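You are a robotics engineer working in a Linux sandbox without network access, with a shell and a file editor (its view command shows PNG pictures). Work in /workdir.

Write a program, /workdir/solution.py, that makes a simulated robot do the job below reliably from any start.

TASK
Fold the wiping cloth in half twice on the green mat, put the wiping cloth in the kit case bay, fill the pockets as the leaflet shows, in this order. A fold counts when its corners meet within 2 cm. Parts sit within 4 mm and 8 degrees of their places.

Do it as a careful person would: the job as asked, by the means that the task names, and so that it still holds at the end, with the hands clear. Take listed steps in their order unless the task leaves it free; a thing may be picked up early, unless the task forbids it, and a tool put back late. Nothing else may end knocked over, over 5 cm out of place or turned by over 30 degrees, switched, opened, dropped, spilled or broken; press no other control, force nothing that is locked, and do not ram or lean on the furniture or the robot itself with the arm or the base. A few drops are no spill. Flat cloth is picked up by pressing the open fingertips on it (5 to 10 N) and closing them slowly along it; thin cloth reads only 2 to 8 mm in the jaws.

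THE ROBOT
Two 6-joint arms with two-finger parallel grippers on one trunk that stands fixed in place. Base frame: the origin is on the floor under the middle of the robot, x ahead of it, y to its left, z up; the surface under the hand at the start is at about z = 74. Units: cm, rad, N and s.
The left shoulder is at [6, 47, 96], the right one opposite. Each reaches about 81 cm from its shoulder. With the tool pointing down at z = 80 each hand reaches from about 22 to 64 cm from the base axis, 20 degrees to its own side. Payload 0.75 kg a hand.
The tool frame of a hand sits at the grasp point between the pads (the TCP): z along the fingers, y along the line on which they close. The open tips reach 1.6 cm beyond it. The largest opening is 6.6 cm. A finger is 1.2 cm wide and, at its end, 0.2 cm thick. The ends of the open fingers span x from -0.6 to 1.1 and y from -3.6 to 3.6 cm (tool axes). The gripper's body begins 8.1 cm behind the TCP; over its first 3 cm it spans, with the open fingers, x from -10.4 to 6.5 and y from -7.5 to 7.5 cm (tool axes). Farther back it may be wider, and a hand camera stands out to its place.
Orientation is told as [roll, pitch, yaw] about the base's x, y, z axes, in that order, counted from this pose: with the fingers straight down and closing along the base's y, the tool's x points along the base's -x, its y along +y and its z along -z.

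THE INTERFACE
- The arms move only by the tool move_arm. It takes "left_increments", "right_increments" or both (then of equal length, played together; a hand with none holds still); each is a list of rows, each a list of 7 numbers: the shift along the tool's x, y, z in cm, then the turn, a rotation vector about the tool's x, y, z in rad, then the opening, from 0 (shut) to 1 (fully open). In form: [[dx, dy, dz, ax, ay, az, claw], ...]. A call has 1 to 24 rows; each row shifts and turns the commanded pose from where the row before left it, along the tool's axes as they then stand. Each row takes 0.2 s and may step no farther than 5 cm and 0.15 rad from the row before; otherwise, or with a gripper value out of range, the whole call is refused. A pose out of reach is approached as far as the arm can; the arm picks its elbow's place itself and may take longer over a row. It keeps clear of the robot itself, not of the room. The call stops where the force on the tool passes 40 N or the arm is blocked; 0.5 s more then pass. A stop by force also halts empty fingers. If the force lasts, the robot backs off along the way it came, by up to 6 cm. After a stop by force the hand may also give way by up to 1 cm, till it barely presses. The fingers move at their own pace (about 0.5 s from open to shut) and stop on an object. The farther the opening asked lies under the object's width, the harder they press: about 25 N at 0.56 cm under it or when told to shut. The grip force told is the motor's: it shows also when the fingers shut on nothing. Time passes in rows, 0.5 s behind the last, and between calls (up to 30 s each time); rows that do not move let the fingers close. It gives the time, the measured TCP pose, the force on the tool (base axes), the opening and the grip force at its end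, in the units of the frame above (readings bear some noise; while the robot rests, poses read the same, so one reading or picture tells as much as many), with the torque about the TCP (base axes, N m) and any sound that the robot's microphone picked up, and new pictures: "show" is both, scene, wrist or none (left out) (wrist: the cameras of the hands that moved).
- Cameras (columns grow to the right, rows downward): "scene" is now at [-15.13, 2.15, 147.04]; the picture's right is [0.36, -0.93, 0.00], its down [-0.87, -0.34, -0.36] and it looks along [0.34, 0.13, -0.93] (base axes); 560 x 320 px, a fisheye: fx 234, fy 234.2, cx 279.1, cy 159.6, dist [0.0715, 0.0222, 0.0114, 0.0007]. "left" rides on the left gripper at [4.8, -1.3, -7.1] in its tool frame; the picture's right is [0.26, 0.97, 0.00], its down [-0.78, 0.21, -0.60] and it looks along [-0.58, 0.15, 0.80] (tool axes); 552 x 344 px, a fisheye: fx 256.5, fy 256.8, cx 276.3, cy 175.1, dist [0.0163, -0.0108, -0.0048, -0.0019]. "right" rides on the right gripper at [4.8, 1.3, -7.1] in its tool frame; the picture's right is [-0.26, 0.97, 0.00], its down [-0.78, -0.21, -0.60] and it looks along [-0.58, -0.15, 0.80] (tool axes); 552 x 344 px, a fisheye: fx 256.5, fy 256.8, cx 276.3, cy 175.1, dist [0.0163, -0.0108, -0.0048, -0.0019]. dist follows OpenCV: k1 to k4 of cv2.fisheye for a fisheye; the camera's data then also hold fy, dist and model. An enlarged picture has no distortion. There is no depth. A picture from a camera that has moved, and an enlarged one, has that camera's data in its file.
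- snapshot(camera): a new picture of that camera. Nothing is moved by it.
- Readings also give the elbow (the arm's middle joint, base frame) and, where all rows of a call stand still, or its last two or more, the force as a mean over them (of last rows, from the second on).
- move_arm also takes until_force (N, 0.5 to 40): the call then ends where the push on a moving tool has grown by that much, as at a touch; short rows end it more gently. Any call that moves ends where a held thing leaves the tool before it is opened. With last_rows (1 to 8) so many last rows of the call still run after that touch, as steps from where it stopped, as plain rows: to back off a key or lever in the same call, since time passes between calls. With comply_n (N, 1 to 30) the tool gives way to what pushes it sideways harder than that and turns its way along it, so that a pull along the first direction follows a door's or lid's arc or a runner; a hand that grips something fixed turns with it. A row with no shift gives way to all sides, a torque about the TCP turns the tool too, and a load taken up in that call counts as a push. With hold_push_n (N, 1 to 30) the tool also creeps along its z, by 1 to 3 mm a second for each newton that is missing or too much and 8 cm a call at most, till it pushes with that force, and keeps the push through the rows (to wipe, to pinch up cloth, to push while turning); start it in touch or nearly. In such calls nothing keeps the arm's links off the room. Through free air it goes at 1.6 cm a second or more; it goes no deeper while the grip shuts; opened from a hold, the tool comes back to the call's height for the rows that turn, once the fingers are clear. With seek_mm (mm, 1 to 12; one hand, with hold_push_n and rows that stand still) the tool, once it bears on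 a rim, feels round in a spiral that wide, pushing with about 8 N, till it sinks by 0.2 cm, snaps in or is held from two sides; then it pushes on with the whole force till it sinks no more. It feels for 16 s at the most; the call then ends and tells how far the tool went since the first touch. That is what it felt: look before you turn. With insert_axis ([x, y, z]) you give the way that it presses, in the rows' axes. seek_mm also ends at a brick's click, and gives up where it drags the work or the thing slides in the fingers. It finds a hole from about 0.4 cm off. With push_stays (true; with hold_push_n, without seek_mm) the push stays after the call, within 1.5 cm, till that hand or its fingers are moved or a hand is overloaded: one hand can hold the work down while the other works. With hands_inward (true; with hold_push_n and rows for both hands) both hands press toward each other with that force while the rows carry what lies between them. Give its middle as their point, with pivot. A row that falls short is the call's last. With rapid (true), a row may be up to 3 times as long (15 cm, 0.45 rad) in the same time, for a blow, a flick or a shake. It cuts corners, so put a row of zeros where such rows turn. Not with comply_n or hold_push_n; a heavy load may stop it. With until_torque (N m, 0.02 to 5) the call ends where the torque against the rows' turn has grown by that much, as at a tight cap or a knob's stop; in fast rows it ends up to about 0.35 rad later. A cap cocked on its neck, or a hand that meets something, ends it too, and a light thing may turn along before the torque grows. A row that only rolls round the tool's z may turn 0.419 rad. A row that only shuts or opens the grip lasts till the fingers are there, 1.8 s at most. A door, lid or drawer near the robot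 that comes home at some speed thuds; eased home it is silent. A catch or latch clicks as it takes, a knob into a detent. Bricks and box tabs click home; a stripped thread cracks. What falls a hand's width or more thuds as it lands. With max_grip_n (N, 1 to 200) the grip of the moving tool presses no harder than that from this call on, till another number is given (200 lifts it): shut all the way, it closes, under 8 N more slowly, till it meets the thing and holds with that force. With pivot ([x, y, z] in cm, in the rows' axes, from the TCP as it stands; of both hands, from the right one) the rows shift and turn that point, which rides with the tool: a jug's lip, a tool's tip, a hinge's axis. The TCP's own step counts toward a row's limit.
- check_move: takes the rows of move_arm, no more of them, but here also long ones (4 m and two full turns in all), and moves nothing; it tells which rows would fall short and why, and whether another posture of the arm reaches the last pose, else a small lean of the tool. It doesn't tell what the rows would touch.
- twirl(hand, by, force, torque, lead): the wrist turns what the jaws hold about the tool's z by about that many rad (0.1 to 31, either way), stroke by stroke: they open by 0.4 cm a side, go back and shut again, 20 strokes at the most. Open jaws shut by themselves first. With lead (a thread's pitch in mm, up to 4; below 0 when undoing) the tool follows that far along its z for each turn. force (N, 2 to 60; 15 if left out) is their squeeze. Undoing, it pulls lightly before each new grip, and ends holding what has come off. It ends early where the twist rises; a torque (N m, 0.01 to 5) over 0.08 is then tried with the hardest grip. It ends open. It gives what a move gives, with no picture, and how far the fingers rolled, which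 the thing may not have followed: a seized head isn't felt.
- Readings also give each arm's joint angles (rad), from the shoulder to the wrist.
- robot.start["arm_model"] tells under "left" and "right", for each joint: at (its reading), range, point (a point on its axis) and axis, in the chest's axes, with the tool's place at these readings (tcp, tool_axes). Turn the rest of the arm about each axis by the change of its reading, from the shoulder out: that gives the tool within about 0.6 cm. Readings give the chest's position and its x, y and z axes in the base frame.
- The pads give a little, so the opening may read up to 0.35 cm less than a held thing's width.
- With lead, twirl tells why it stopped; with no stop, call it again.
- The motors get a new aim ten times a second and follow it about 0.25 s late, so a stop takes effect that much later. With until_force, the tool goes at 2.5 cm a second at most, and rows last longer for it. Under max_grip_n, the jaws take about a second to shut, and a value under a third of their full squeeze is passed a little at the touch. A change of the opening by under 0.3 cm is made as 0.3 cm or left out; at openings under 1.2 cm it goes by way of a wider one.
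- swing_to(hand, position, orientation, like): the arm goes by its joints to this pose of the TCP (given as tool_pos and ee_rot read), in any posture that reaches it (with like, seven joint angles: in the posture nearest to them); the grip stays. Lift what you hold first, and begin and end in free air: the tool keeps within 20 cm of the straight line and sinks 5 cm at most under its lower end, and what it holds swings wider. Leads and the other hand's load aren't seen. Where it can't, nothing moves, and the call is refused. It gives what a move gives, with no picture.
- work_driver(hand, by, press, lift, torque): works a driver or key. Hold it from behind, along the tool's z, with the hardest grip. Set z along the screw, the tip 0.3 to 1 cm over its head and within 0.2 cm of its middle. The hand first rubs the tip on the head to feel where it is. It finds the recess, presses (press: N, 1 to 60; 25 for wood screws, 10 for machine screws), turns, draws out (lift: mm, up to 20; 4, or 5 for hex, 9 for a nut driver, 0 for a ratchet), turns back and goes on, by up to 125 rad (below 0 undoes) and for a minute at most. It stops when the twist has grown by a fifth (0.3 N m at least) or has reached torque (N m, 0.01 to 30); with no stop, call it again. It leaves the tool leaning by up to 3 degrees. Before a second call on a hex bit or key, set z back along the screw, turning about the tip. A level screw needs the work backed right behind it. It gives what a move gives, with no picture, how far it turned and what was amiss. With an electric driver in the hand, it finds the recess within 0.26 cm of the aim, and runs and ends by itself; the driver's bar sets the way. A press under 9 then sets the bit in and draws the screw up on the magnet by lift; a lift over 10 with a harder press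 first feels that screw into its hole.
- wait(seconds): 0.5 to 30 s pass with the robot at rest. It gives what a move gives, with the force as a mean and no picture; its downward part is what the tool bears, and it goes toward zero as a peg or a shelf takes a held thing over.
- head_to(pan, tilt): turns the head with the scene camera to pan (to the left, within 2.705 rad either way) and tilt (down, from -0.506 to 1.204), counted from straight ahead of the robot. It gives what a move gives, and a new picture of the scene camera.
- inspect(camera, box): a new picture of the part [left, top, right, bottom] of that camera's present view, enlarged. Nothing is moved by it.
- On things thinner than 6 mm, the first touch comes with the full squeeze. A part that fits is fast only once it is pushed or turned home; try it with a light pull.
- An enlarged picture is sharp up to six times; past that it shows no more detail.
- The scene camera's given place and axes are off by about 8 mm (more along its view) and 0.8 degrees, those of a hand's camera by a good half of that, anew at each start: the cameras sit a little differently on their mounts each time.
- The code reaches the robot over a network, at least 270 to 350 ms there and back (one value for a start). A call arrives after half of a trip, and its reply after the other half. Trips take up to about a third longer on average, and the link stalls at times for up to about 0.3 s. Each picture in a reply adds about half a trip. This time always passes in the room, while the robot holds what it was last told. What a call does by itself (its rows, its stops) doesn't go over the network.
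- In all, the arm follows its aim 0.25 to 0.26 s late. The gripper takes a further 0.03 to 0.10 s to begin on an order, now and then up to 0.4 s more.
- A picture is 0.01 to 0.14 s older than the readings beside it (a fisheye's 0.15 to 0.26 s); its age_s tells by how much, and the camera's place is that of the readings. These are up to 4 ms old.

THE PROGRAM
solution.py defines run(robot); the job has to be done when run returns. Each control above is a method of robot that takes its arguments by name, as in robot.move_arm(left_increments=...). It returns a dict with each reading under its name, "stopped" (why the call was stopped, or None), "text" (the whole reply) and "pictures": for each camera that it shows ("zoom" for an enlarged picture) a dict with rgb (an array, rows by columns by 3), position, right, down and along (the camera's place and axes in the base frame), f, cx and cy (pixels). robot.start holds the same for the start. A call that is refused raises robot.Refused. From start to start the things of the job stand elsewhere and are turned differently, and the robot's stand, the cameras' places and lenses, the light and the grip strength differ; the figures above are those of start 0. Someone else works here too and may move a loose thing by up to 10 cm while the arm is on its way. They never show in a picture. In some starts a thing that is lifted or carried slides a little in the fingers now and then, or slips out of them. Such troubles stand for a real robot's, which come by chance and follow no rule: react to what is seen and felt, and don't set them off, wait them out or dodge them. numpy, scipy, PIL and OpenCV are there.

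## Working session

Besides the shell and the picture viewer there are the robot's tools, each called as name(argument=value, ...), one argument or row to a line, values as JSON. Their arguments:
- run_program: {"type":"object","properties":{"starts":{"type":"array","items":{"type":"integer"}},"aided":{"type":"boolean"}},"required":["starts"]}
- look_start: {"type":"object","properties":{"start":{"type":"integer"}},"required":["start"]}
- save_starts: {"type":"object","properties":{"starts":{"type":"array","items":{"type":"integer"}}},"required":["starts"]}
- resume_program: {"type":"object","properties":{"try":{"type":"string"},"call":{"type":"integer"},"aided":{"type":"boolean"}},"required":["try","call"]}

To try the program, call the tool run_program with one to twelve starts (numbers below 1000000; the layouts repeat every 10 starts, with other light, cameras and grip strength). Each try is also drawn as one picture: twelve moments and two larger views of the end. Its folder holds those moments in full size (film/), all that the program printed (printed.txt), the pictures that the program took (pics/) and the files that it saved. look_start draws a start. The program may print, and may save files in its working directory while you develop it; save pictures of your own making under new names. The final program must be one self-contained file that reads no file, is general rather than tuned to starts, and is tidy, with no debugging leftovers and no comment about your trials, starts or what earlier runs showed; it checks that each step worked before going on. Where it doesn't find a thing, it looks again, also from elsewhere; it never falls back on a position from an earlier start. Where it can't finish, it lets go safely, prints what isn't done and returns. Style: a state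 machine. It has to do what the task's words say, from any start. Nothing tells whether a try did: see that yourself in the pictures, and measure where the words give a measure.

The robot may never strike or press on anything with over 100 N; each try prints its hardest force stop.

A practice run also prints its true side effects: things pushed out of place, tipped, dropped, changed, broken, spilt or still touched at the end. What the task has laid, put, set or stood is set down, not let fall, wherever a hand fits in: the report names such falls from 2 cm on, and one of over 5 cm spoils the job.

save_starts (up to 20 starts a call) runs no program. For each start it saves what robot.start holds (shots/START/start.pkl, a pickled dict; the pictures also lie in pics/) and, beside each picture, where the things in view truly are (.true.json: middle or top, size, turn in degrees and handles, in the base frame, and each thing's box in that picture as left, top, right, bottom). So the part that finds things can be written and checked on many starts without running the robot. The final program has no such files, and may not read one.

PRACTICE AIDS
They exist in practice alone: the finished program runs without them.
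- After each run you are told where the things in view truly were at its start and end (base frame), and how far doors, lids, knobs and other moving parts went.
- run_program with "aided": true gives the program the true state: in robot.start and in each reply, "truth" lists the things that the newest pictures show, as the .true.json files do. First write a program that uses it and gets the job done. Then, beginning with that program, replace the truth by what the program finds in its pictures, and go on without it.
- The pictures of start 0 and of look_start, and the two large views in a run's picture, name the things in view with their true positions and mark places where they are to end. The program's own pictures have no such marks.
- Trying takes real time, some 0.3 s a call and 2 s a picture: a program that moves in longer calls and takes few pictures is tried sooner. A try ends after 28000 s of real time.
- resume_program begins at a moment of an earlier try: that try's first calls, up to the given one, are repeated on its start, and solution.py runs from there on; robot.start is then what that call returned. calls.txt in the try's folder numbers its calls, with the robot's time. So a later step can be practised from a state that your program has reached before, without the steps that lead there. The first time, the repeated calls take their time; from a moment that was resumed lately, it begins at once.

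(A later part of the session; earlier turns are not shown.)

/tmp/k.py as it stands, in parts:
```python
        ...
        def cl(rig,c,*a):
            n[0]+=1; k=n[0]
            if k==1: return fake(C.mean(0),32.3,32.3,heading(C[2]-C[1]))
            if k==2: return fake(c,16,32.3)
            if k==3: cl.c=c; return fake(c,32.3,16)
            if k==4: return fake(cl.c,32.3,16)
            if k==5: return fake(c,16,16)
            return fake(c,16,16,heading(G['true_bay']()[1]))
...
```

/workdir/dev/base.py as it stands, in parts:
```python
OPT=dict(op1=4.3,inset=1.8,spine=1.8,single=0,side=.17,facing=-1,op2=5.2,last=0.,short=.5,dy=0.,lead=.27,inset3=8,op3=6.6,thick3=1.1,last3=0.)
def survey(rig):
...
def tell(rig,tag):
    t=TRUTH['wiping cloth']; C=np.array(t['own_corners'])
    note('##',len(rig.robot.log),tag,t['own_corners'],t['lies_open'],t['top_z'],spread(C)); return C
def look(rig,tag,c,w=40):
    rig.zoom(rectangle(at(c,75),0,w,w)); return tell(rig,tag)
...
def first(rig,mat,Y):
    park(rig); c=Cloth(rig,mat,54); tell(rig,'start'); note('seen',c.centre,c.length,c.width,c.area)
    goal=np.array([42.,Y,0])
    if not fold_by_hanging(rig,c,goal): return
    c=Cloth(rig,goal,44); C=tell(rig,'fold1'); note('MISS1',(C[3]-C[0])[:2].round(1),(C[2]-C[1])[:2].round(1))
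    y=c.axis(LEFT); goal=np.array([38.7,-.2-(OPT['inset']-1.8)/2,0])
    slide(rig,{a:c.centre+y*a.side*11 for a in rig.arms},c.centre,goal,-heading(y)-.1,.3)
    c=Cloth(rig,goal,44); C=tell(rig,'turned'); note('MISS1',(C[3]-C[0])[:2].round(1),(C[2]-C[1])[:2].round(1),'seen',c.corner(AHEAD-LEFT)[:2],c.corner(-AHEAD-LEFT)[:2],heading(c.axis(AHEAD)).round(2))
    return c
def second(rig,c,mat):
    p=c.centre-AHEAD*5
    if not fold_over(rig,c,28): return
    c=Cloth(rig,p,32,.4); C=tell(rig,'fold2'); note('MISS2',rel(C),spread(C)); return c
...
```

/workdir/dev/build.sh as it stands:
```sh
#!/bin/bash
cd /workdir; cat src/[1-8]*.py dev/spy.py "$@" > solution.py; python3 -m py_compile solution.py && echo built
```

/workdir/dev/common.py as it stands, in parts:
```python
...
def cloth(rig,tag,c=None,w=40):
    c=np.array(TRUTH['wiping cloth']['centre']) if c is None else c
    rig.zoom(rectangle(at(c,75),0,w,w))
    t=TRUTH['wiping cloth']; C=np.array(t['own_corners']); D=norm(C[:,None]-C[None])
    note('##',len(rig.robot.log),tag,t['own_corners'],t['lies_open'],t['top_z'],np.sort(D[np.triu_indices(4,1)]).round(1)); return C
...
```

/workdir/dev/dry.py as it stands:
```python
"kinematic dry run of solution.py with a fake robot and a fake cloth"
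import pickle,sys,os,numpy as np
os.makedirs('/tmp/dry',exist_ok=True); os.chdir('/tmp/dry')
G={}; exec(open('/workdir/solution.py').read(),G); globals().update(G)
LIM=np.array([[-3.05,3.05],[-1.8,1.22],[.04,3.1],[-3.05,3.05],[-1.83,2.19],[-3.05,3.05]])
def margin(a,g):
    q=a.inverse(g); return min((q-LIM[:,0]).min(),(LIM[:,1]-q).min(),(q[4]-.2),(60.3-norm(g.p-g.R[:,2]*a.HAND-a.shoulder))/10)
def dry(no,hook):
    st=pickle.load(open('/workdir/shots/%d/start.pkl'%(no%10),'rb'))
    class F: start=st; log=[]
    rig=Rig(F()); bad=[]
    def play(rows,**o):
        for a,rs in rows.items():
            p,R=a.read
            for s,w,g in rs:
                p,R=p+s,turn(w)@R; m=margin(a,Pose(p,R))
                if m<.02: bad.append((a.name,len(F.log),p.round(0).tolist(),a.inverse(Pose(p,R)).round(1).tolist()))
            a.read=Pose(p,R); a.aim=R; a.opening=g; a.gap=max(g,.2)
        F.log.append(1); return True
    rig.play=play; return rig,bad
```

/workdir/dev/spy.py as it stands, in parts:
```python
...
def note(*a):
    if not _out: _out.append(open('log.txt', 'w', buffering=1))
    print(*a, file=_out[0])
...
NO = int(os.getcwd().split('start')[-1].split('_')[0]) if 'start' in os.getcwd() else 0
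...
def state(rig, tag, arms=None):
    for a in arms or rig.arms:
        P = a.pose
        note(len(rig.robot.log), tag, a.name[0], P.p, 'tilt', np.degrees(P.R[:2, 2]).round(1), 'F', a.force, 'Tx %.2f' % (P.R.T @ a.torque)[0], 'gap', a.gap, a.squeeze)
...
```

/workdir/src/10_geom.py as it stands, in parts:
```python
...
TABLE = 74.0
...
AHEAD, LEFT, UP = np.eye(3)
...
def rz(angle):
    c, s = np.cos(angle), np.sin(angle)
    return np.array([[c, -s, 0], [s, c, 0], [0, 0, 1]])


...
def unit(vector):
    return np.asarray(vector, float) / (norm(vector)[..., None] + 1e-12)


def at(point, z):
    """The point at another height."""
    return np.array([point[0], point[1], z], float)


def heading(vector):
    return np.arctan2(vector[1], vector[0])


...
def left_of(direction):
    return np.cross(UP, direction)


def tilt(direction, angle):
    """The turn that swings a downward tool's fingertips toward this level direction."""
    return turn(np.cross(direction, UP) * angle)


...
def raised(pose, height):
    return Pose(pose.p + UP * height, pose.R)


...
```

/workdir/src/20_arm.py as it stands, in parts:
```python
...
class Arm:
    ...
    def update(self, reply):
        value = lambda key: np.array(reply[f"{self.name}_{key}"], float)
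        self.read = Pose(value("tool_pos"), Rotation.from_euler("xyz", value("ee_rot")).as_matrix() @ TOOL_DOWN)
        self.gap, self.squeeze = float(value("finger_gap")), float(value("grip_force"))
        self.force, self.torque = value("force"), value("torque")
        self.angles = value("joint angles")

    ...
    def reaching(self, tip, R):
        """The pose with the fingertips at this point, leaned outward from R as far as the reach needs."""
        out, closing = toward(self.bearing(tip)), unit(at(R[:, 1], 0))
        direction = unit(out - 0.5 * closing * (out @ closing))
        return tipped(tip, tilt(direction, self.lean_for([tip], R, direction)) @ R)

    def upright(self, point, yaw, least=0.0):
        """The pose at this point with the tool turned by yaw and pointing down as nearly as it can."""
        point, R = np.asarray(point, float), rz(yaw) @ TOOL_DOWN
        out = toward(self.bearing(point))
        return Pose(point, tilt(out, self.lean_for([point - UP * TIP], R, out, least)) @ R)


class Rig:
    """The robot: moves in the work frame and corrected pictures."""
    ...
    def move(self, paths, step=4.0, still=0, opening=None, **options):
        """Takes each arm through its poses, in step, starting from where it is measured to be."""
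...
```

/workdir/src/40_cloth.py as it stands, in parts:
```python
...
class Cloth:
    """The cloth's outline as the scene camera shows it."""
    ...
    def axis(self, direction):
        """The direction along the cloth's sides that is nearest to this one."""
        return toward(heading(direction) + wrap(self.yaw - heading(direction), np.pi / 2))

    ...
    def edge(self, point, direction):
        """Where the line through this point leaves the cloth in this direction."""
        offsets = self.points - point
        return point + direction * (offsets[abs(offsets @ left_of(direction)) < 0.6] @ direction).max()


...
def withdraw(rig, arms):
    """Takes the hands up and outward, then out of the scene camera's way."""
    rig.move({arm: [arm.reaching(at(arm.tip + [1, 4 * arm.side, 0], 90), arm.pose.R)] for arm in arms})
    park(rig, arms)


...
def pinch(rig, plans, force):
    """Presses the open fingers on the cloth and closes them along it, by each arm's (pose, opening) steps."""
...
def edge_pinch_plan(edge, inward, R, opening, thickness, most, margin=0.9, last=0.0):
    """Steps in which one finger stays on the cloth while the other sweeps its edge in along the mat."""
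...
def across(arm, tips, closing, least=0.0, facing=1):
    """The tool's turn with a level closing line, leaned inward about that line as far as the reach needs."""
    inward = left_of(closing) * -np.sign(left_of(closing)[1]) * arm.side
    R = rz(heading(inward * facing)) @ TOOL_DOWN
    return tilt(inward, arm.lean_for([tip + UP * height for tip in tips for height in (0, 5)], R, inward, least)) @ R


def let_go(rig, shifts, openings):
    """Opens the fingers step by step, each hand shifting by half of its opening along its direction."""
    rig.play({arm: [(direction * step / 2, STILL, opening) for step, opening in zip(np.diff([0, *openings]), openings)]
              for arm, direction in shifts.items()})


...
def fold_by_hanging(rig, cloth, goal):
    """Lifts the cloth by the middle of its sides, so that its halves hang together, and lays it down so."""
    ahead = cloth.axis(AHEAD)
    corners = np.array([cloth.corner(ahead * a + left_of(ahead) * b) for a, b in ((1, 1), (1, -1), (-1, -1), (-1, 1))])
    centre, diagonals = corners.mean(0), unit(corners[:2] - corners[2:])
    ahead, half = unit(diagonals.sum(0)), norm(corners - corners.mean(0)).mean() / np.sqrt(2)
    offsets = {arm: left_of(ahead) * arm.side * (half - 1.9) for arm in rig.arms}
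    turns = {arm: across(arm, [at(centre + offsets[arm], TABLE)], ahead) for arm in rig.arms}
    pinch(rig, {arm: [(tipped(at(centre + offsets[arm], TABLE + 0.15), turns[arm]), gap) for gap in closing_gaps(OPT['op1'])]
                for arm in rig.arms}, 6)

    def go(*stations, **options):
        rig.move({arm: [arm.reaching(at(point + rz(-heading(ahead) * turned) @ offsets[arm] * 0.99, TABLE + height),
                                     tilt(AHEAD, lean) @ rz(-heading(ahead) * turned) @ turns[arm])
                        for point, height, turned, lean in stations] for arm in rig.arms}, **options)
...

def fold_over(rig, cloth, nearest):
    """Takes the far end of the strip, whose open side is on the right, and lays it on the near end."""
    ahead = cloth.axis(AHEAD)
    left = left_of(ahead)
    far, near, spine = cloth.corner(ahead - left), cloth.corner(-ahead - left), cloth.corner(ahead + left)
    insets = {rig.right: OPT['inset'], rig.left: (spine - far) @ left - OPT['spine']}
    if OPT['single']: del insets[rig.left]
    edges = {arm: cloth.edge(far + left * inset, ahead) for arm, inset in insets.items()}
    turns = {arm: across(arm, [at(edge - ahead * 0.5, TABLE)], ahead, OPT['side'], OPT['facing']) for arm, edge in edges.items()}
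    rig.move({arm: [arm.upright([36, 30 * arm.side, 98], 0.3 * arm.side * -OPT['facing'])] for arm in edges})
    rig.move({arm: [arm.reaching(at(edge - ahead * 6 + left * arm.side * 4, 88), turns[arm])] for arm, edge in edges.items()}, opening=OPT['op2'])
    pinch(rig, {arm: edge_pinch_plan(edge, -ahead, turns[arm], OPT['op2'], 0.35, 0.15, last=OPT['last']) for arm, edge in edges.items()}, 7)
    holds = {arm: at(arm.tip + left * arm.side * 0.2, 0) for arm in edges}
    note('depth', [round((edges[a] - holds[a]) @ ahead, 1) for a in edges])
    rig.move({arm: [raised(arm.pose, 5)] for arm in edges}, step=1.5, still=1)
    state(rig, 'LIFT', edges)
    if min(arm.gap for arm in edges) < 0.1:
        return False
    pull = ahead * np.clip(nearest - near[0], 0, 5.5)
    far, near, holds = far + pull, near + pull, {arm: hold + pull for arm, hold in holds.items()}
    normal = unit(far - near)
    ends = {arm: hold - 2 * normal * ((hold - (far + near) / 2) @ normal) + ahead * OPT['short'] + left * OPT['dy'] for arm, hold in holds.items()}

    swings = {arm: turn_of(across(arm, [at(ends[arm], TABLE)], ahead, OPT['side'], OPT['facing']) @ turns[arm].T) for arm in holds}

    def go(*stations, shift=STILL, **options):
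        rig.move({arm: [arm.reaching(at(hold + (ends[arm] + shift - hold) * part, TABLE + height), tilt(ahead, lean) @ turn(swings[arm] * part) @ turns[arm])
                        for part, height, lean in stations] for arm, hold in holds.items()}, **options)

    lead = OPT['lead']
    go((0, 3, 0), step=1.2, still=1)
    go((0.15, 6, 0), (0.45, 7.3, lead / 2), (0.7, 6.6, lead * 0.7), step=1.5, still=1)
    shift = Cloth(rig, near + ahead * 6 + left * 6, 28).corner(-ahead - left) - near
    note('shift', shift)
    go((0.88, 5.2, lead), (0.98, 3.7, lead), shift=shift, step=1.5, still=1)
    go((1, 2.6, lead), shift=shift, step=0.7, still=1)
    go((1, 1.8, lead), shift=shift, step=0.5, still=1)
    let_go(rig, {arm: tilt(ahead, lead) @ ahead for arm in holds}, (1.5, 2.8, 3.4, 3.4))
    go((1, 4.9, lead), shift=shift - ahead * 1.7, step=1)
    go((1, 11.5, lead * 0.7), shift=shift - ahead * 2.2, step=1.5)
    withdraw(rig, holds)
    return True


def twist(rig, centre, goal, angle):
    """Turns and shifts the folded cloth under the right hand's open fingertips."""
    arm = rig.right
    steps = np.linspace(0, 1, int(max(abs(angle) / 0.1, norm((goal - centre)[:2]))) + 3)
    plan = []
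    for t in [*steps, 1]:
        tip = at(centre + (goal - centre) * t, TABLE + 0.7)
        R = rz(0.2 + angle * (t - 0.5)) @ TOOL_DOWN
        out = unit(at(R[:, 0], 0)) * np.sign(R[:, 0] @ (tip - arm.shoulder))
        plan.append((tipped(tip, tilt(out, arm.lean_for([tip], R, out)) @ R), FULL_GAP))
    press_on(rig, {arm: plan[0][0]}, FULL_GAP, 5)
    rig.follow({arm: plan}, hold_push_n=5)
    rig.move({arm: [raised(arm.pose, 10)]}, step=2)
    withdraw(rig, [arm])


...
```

View /workdir/view/a.png

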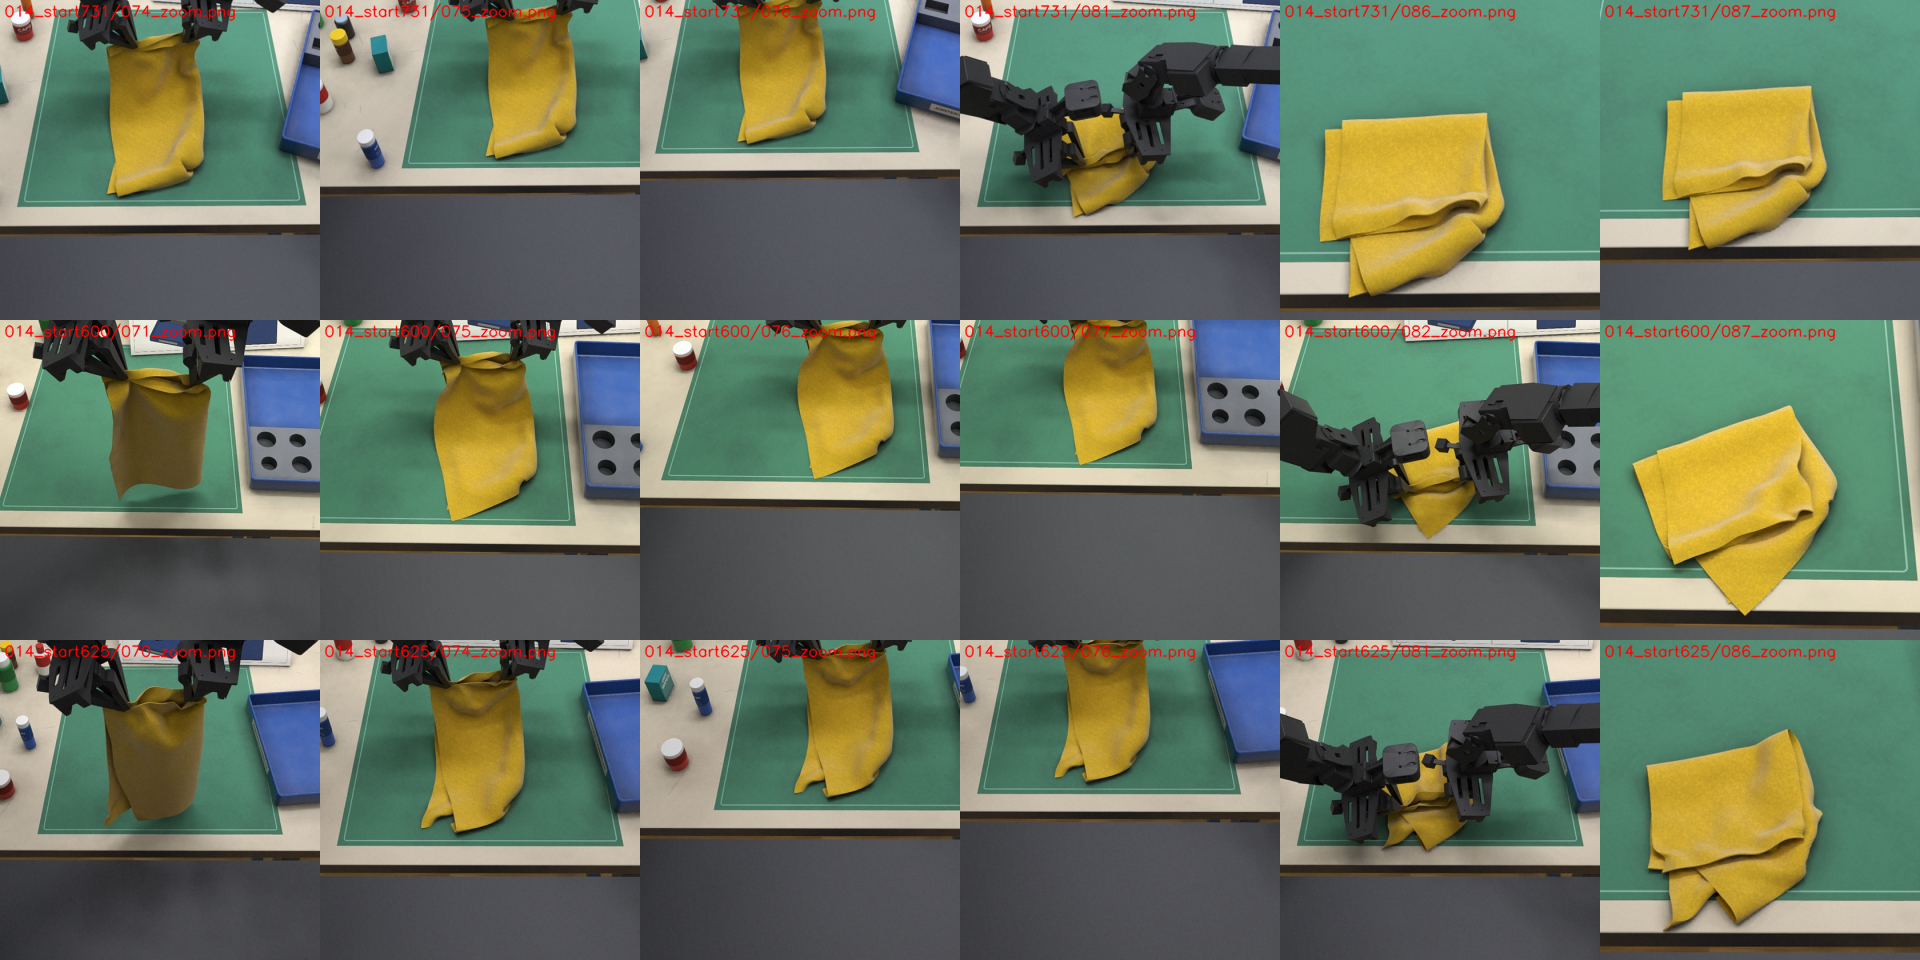

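```bash
cd /workdir; python3 - <<'E'
s=open('src/40_cloth.py').read()
a=s.index('def fold_over'); b=s.index('def twist')
new='''def fold_over(rig, cloth, nearest):
    """Takes the far end of the strip, whose open side is on the right, and lays it on the near end."""
    ahead = cloth.axis(AHEAD)
    left = left_of(ahead)
    far, spine = cloth.corner(ahead - left), cloth.corner(ahead + left)
    insets = {rig.right: OPT['inset'], rig.left: (spine - far) @ left - OPT['spine']}
    edges = {arm: cloth.edge(far + left * inset, ahead) for arm, inset in insets.items()}
    turns = {arm: across(arm, [at(edge - ahead * 0.5, TABLE)], ahead, OPT['side'], OPT['facing']) for arm, edge in edges.items()}
    rig.move({arm: [arm.upright([36, 30 * arm.side, 98], 0.3 * arm.side * -OPT['facing'])] for arm in edges})
    rig.move({arm: [arm.reaching(at(edge - ahead * 6 + left * arm.side * 4, 88), turns[arm])] for arm, edge in edges.items()}, opening=OPT['op2'])
    pinch(rig, {arm: edge_pinch_plan(edge, -ahead, turns[arm], OPT['op2'], 0.35, 0.1, last=OPT['last']) for arm, edge in edges.items()}, 7)
    holds = {arm: at(arm.tip + left * arm.side * 0.2, 0) for arm in edges}
    note('depth', [round((edges[a] - holds[a]) @ ahead, 1) for a in edges])
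    rig.move({arm: [raised(arm.pose, 5)] for arm in edges}, step=1.5, still=1)
    state(rig, 'LIFT', edges); look(rig, 'lift2', far + left * 8, 24)
    if min(arm.gap for arm in edges) < 0.1:
        return False
    # the holds as (along, across) from the far open corner, and where they are to end, from the near one
    ends = {arm: (OPT['hem'], (hold - far) @ left) for arm, hold in holds.items()}
    near, radius = at([nearest, far[1] - ahead[1] * 16], 0), 16.1 - OPT['hem']

    def go(near, ahead, *stations, **options):
        left = left_of(ahead)
        rig.move({arm: [arm.reaching(at(near + ahead * (along + back) + left * aside, TABLE + height),
                                     tilt(ahead, lean) @ across(arm, [at(near + ahead * along + left * aside, TABLE)], ahead, OPT['side'], OPT['facing']))
                        for back, height, lean in stations] for arm, (along, aside) in ends.items()}, **options)

    lead = OPT['lead']
    go(near, AHEAD, (radius + 6, 9, 0), (radius + 3, radius - 0.3, 0), step=1.5, still=1)
    look(rig, 'top2', near + AHEAD * 10 + LEFT * 8, 32)
    go(near, AHEAD, (radius - 1, radius - 1, lead * 0.3), (radius - 4, radius - 3, lead * 0.5), step=1.5, still=1)
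    seen = Cloth(rig, near + AHEAD * 6 + LEFT * 8, 30); tell(rig, 'up2')
    corner, other = seen.corner(-AHEAD - LEFT), seen.corner(-AHEAD + LEFT)
    ahead = -left_of(unit(other - corner)); ahead = rz(OPT['bias']) @ ahead
    note('shift', corner - near, 'yaw', round(heading(ahead), 2))
    near = corner + left_of(ahead) * OPT['dy']
    go(near, ahead, (4, 6.2, lead * 0.8), (1.2, 3.7, lead), step=1.5, still=1)
    go(near, ahead, (0.3, 2.6, lead), step=0.7, still=1)
    go(near, ahead, (0, 1.7, lead), step=0.5, still=1)
    look(rig, 'laid2', near + AHEAD * 8 + LEFT * 8, 28); note('tip', rig.right.tip - near)
    let_go(rig, {arm: ahead * OPT['back'] for arm in holds}, (1.5, 2.4, 2.4))
    go(near, ahead, (-1.5, 5, lead), (-2.2, 11.5, lead * 0.7), step=1.2)
    withdraw(rig, holds)
    return True


'''
s=s[:a]+new+s[b:]
s=s.replace("(half - 1.9) for arm","(half - OPT['inset1']) for arm")
open('src/40_cloth.py','w').write(s)
s=open('dev/base.py').read()
s=s.replace("OPT=dict(op1=4.3,","OPT=dict(inset1=1.9,hem=4.2,bias=0.,back=0.,op1=4.3,").replace("-heading(y)-.1,.3)","-heading(y)-.17,.3)")
s=s.replace("goal=np.array([38.7,-.2-(OPT['inset']-1.8)/2,0])","goal=np.array([38.7,.3,0])").replace("fold_over(rig,c,28)","fold_over(rig,c,29.5)").replace("p=c.centre-AHEAD*5","p=c.centre-AHEAD*3")
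open('dev/base.py','w').write(s)
E
cat > dev/f1.py <<'E'
def main(robot):
    rig=Rig(robot); mat=survey(rig); v=NO//10%100; Y=[7,2,2,3,3,2,3,4.5,2,2][NO%10]
    A=dict(facing=1,side=.55); B=dict(facing=-1,side=.2)
    var=[dict(A,lead=.1),dict(A,lead=.1,inset1=5),dict(A,lead=.1,spine=4),dict(A,lead=.45),dict(A,lead=.1,spine=.6),dict(A,lead=.45,inset1=5,spine=4),
         dict(B,lead=.1),dict(B,lead=.1,inset1=5),dict(B,lead=.1,spine=4,side=.3),dict(B,lead=.45,inset1=5),dict(A,lead=.1,op2=4.2,hem=3.2),dict(A,lead=.1,op2=4.2,hem=3.2,inset1=5)][v%12]
    OPT.update(var); note('VAR',var)
    c=first(rig,mat,Y); c=c and second(rig,c,mat)
E
dev/build.sh dev/base.py dev/f1.py; sed -i 's/if k==4: return fake(cl.c,32.3,16)/if k==4: return fake([37,0],16,16)/' dev/k.py; cp dev/k.py /tmp/k.py; python3 /tmp/k.py 0 3 6 8 9 | cut -c1-150 | awk 'NR<40'
```

```text
built
30 ('right', 35, [38.0, -7.0, 82.0], [0.8, 0.5, 1.9, 0.8, 0.2, -1.6])
30 ('left', 35, [38.0, 7.0, 82.0], [-0.8, 0.5, 1.9, -0.8, 0.2, 1.6])
30 ('right', 36, [34.0, -7.0, 79.0], [1.0, 0.5, 2.1, -3.1, 0.1, 2.3])
30 ('left', 36, [34.0, 7.0, 79.0], [-1.0, 0.5, 2.1, 3.1, 0.1, -2.3])
90 ('right', 35, [35.0, -7.0, 80.0], [1.1, 0.5, 1.8, -0.6, 0.5, 3.1])
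90 ('left', 35, [35.0, 7.0, 80.0], [-1.1, 0.5, 1.8, 0.6, 0.5, -3.1])
90 ('right', 36, [33.0, -7.0, 79.0], [1.1, 0.5, 1.9, -0.7, 0.4, -3.0])
90 ('left', 36, [33.0, 7.0, 79.0], [-1.1, 0.6, 1.8, 0.7, 0.4, 3.1])
31 ('right', 35, [38.0, -7.0, 82.0], [0.8, 0.5, 1.9, 0.8, 0.2, -1.6])
31 ('left', 35, [38.0, 7.0, 82.0], [-0.8, 0.5, 1.9, -0.8, 0.2, 1.6])
31 ('right', 36, [34.0, -7.0, 79.0], [1.0, 0.5, 2.1, -3.1, 0.1, 2.3])
31 ('left', 36, [34.0, 7.0, 79.0], [-1.0, 0.5, 2.1, 3.1, 0.1, -2.3])
91 ('right', 35, [35.0, -7.0, 80.0], [1.1, 0.5, 1.8, -0.6, 0.5, 3.1])
91 ('left', 35, [35.0, 7.0, 80.0], [-1.1, 0.5, 1.8, 0.6, 0.5, -3.1])
91 ('right', 36, [33.0, -7.0, 79.0], [1.1, 0.5, 1.9, -0.7, 0.4, -3.0])
91 ('left', 36, [33.0, 7.0, 79.0], [-1.1, 0.6, 1.8, 0.7, 0.4, 3.1])
32 ('right', 35, [38.0, -7.0, 82.0], [0.8, 0.5, 1.9, 0.8, 0.2, -1.6])
32 ('left', 35, [38.0, 7.0, 82.0], [-0.8, 0.5, 1.9, -0.8, 0.2, 1.6])
32 ('right', 36, [34.0, -7.0, 79.0], [1.0, 0.5, 2.1, -3.1, 0.1, 2.3])
32 ('left', 36, [34.0, 7.0, 79.0], [-1.0, 0.5, 2.1, 3.1, 0.1, -2.3])
92 ('right', 35, [35.0, -7.0, 80.0], [1.1, 0.5, 1.8, -0.6, 0.5, 3.1])
92 ('left', 35, [35.0, 7.0, 80.0], [-1.1, 0.5, 1.8, 0.6, 0.5, -3.1])
92 ('right', 36, [33.0, -7.0, 79.0], [1.1, 0.5, 1.9, -0.7, 0.4, -3.0])
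92 ('left', 36, [33.0, 7.0, 79.0], [-1.1, 0.6, 1.8, 0.7, 0.4, 3.1])
33 ('right', 35, [38.0, -7.0, 82.0], [0.8, 0.5, 1.9, 0.8, 0.2, -1.6])
33 ('left', 35, [38.0, 7.0, 82.0], [-0.8, 0.5, 1.9, -0.8, 0.2, 1.6])
33 ('right', 36, [34.0, -7.0, 79.0], [1.0, 0.5, 2.1, -3.1, 0.1, 2.3])
33 ('left', 36, [34.0, 7.0, 79.0], [-1.0, 0.5, 2.1, 3.1, 0.1, -2.3])
93 ('right', 35, [35.0, -7.0, 80.0], [1.1, 0.5, 1.8, -0.6, 0.5, 3.1])
93 ('left', 35, [35.0, 7.0, 80.0], [-1.1, 0.5, 1.8, 0.6, 0.5, -3.1])
93 ('right', 36, [33.0, -7.0, 79.0], [1.1, 0.5, 1.9, -0.7, 0.4, -3.0])
93 ('left', 36, [33.0, 7.0, 79.0], [-1.1, 0.6, 1.8, 0.7, 0.4, 3.1])
34 ('right', 35, [38.0, -7.0, 82.0], [0.8, 0.5, 1.9, 0.8, 0.2, -1.6])
34 ('left', 35, [38.0, 7.0, 82.0], [-0.8, 0.5, 1.9, -0.8, 0.2, 1.6])
34 ('right', 36, [34.0, -7.0, 79.0], [1.0, 0.5, 2.1, -3.1, 0.1, 2.3])
34 ('left', 36, [34.0, 7.0, 79.0], [-1.0, 0.5, 2.1, 3.1, 0.1, -2.3])
94 ('right', 35, [35.0, -7.0, 80.0], [1.1, 0.5, 1.8, -0.6, 0.5, 3.1])
94 ('left', 35, [35.0, 7.0, 80.0], [-1.1, 0.5, 1.8, 0.6, 0.5, -3.1])
94 ('right', 36, [33.0, -7.0, 79.0], [1.1, 0.5, 1.9, -0.7, 0.4, -3.0])
```

```bash
cd /workdir; sed -i 's/dict(A,lead=.45),/dict(A,lead=-.15),/; s/dict(A,lead=.45,inset1=5,spine=4)/dict(A,lead=.1,inset1=5,spine=4)/; s/dict(B,lead=.45,inset1=5)/dict(B,lead=.1,inset1=5,spine=.6)/' dev/f1.py; dev/build.sh dev/base.py dev/f1.py; python3 /tmp/k.py 0 3 6 8 9 | cut -c1-150 | awk 'NR<20'
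```

```text
built
```

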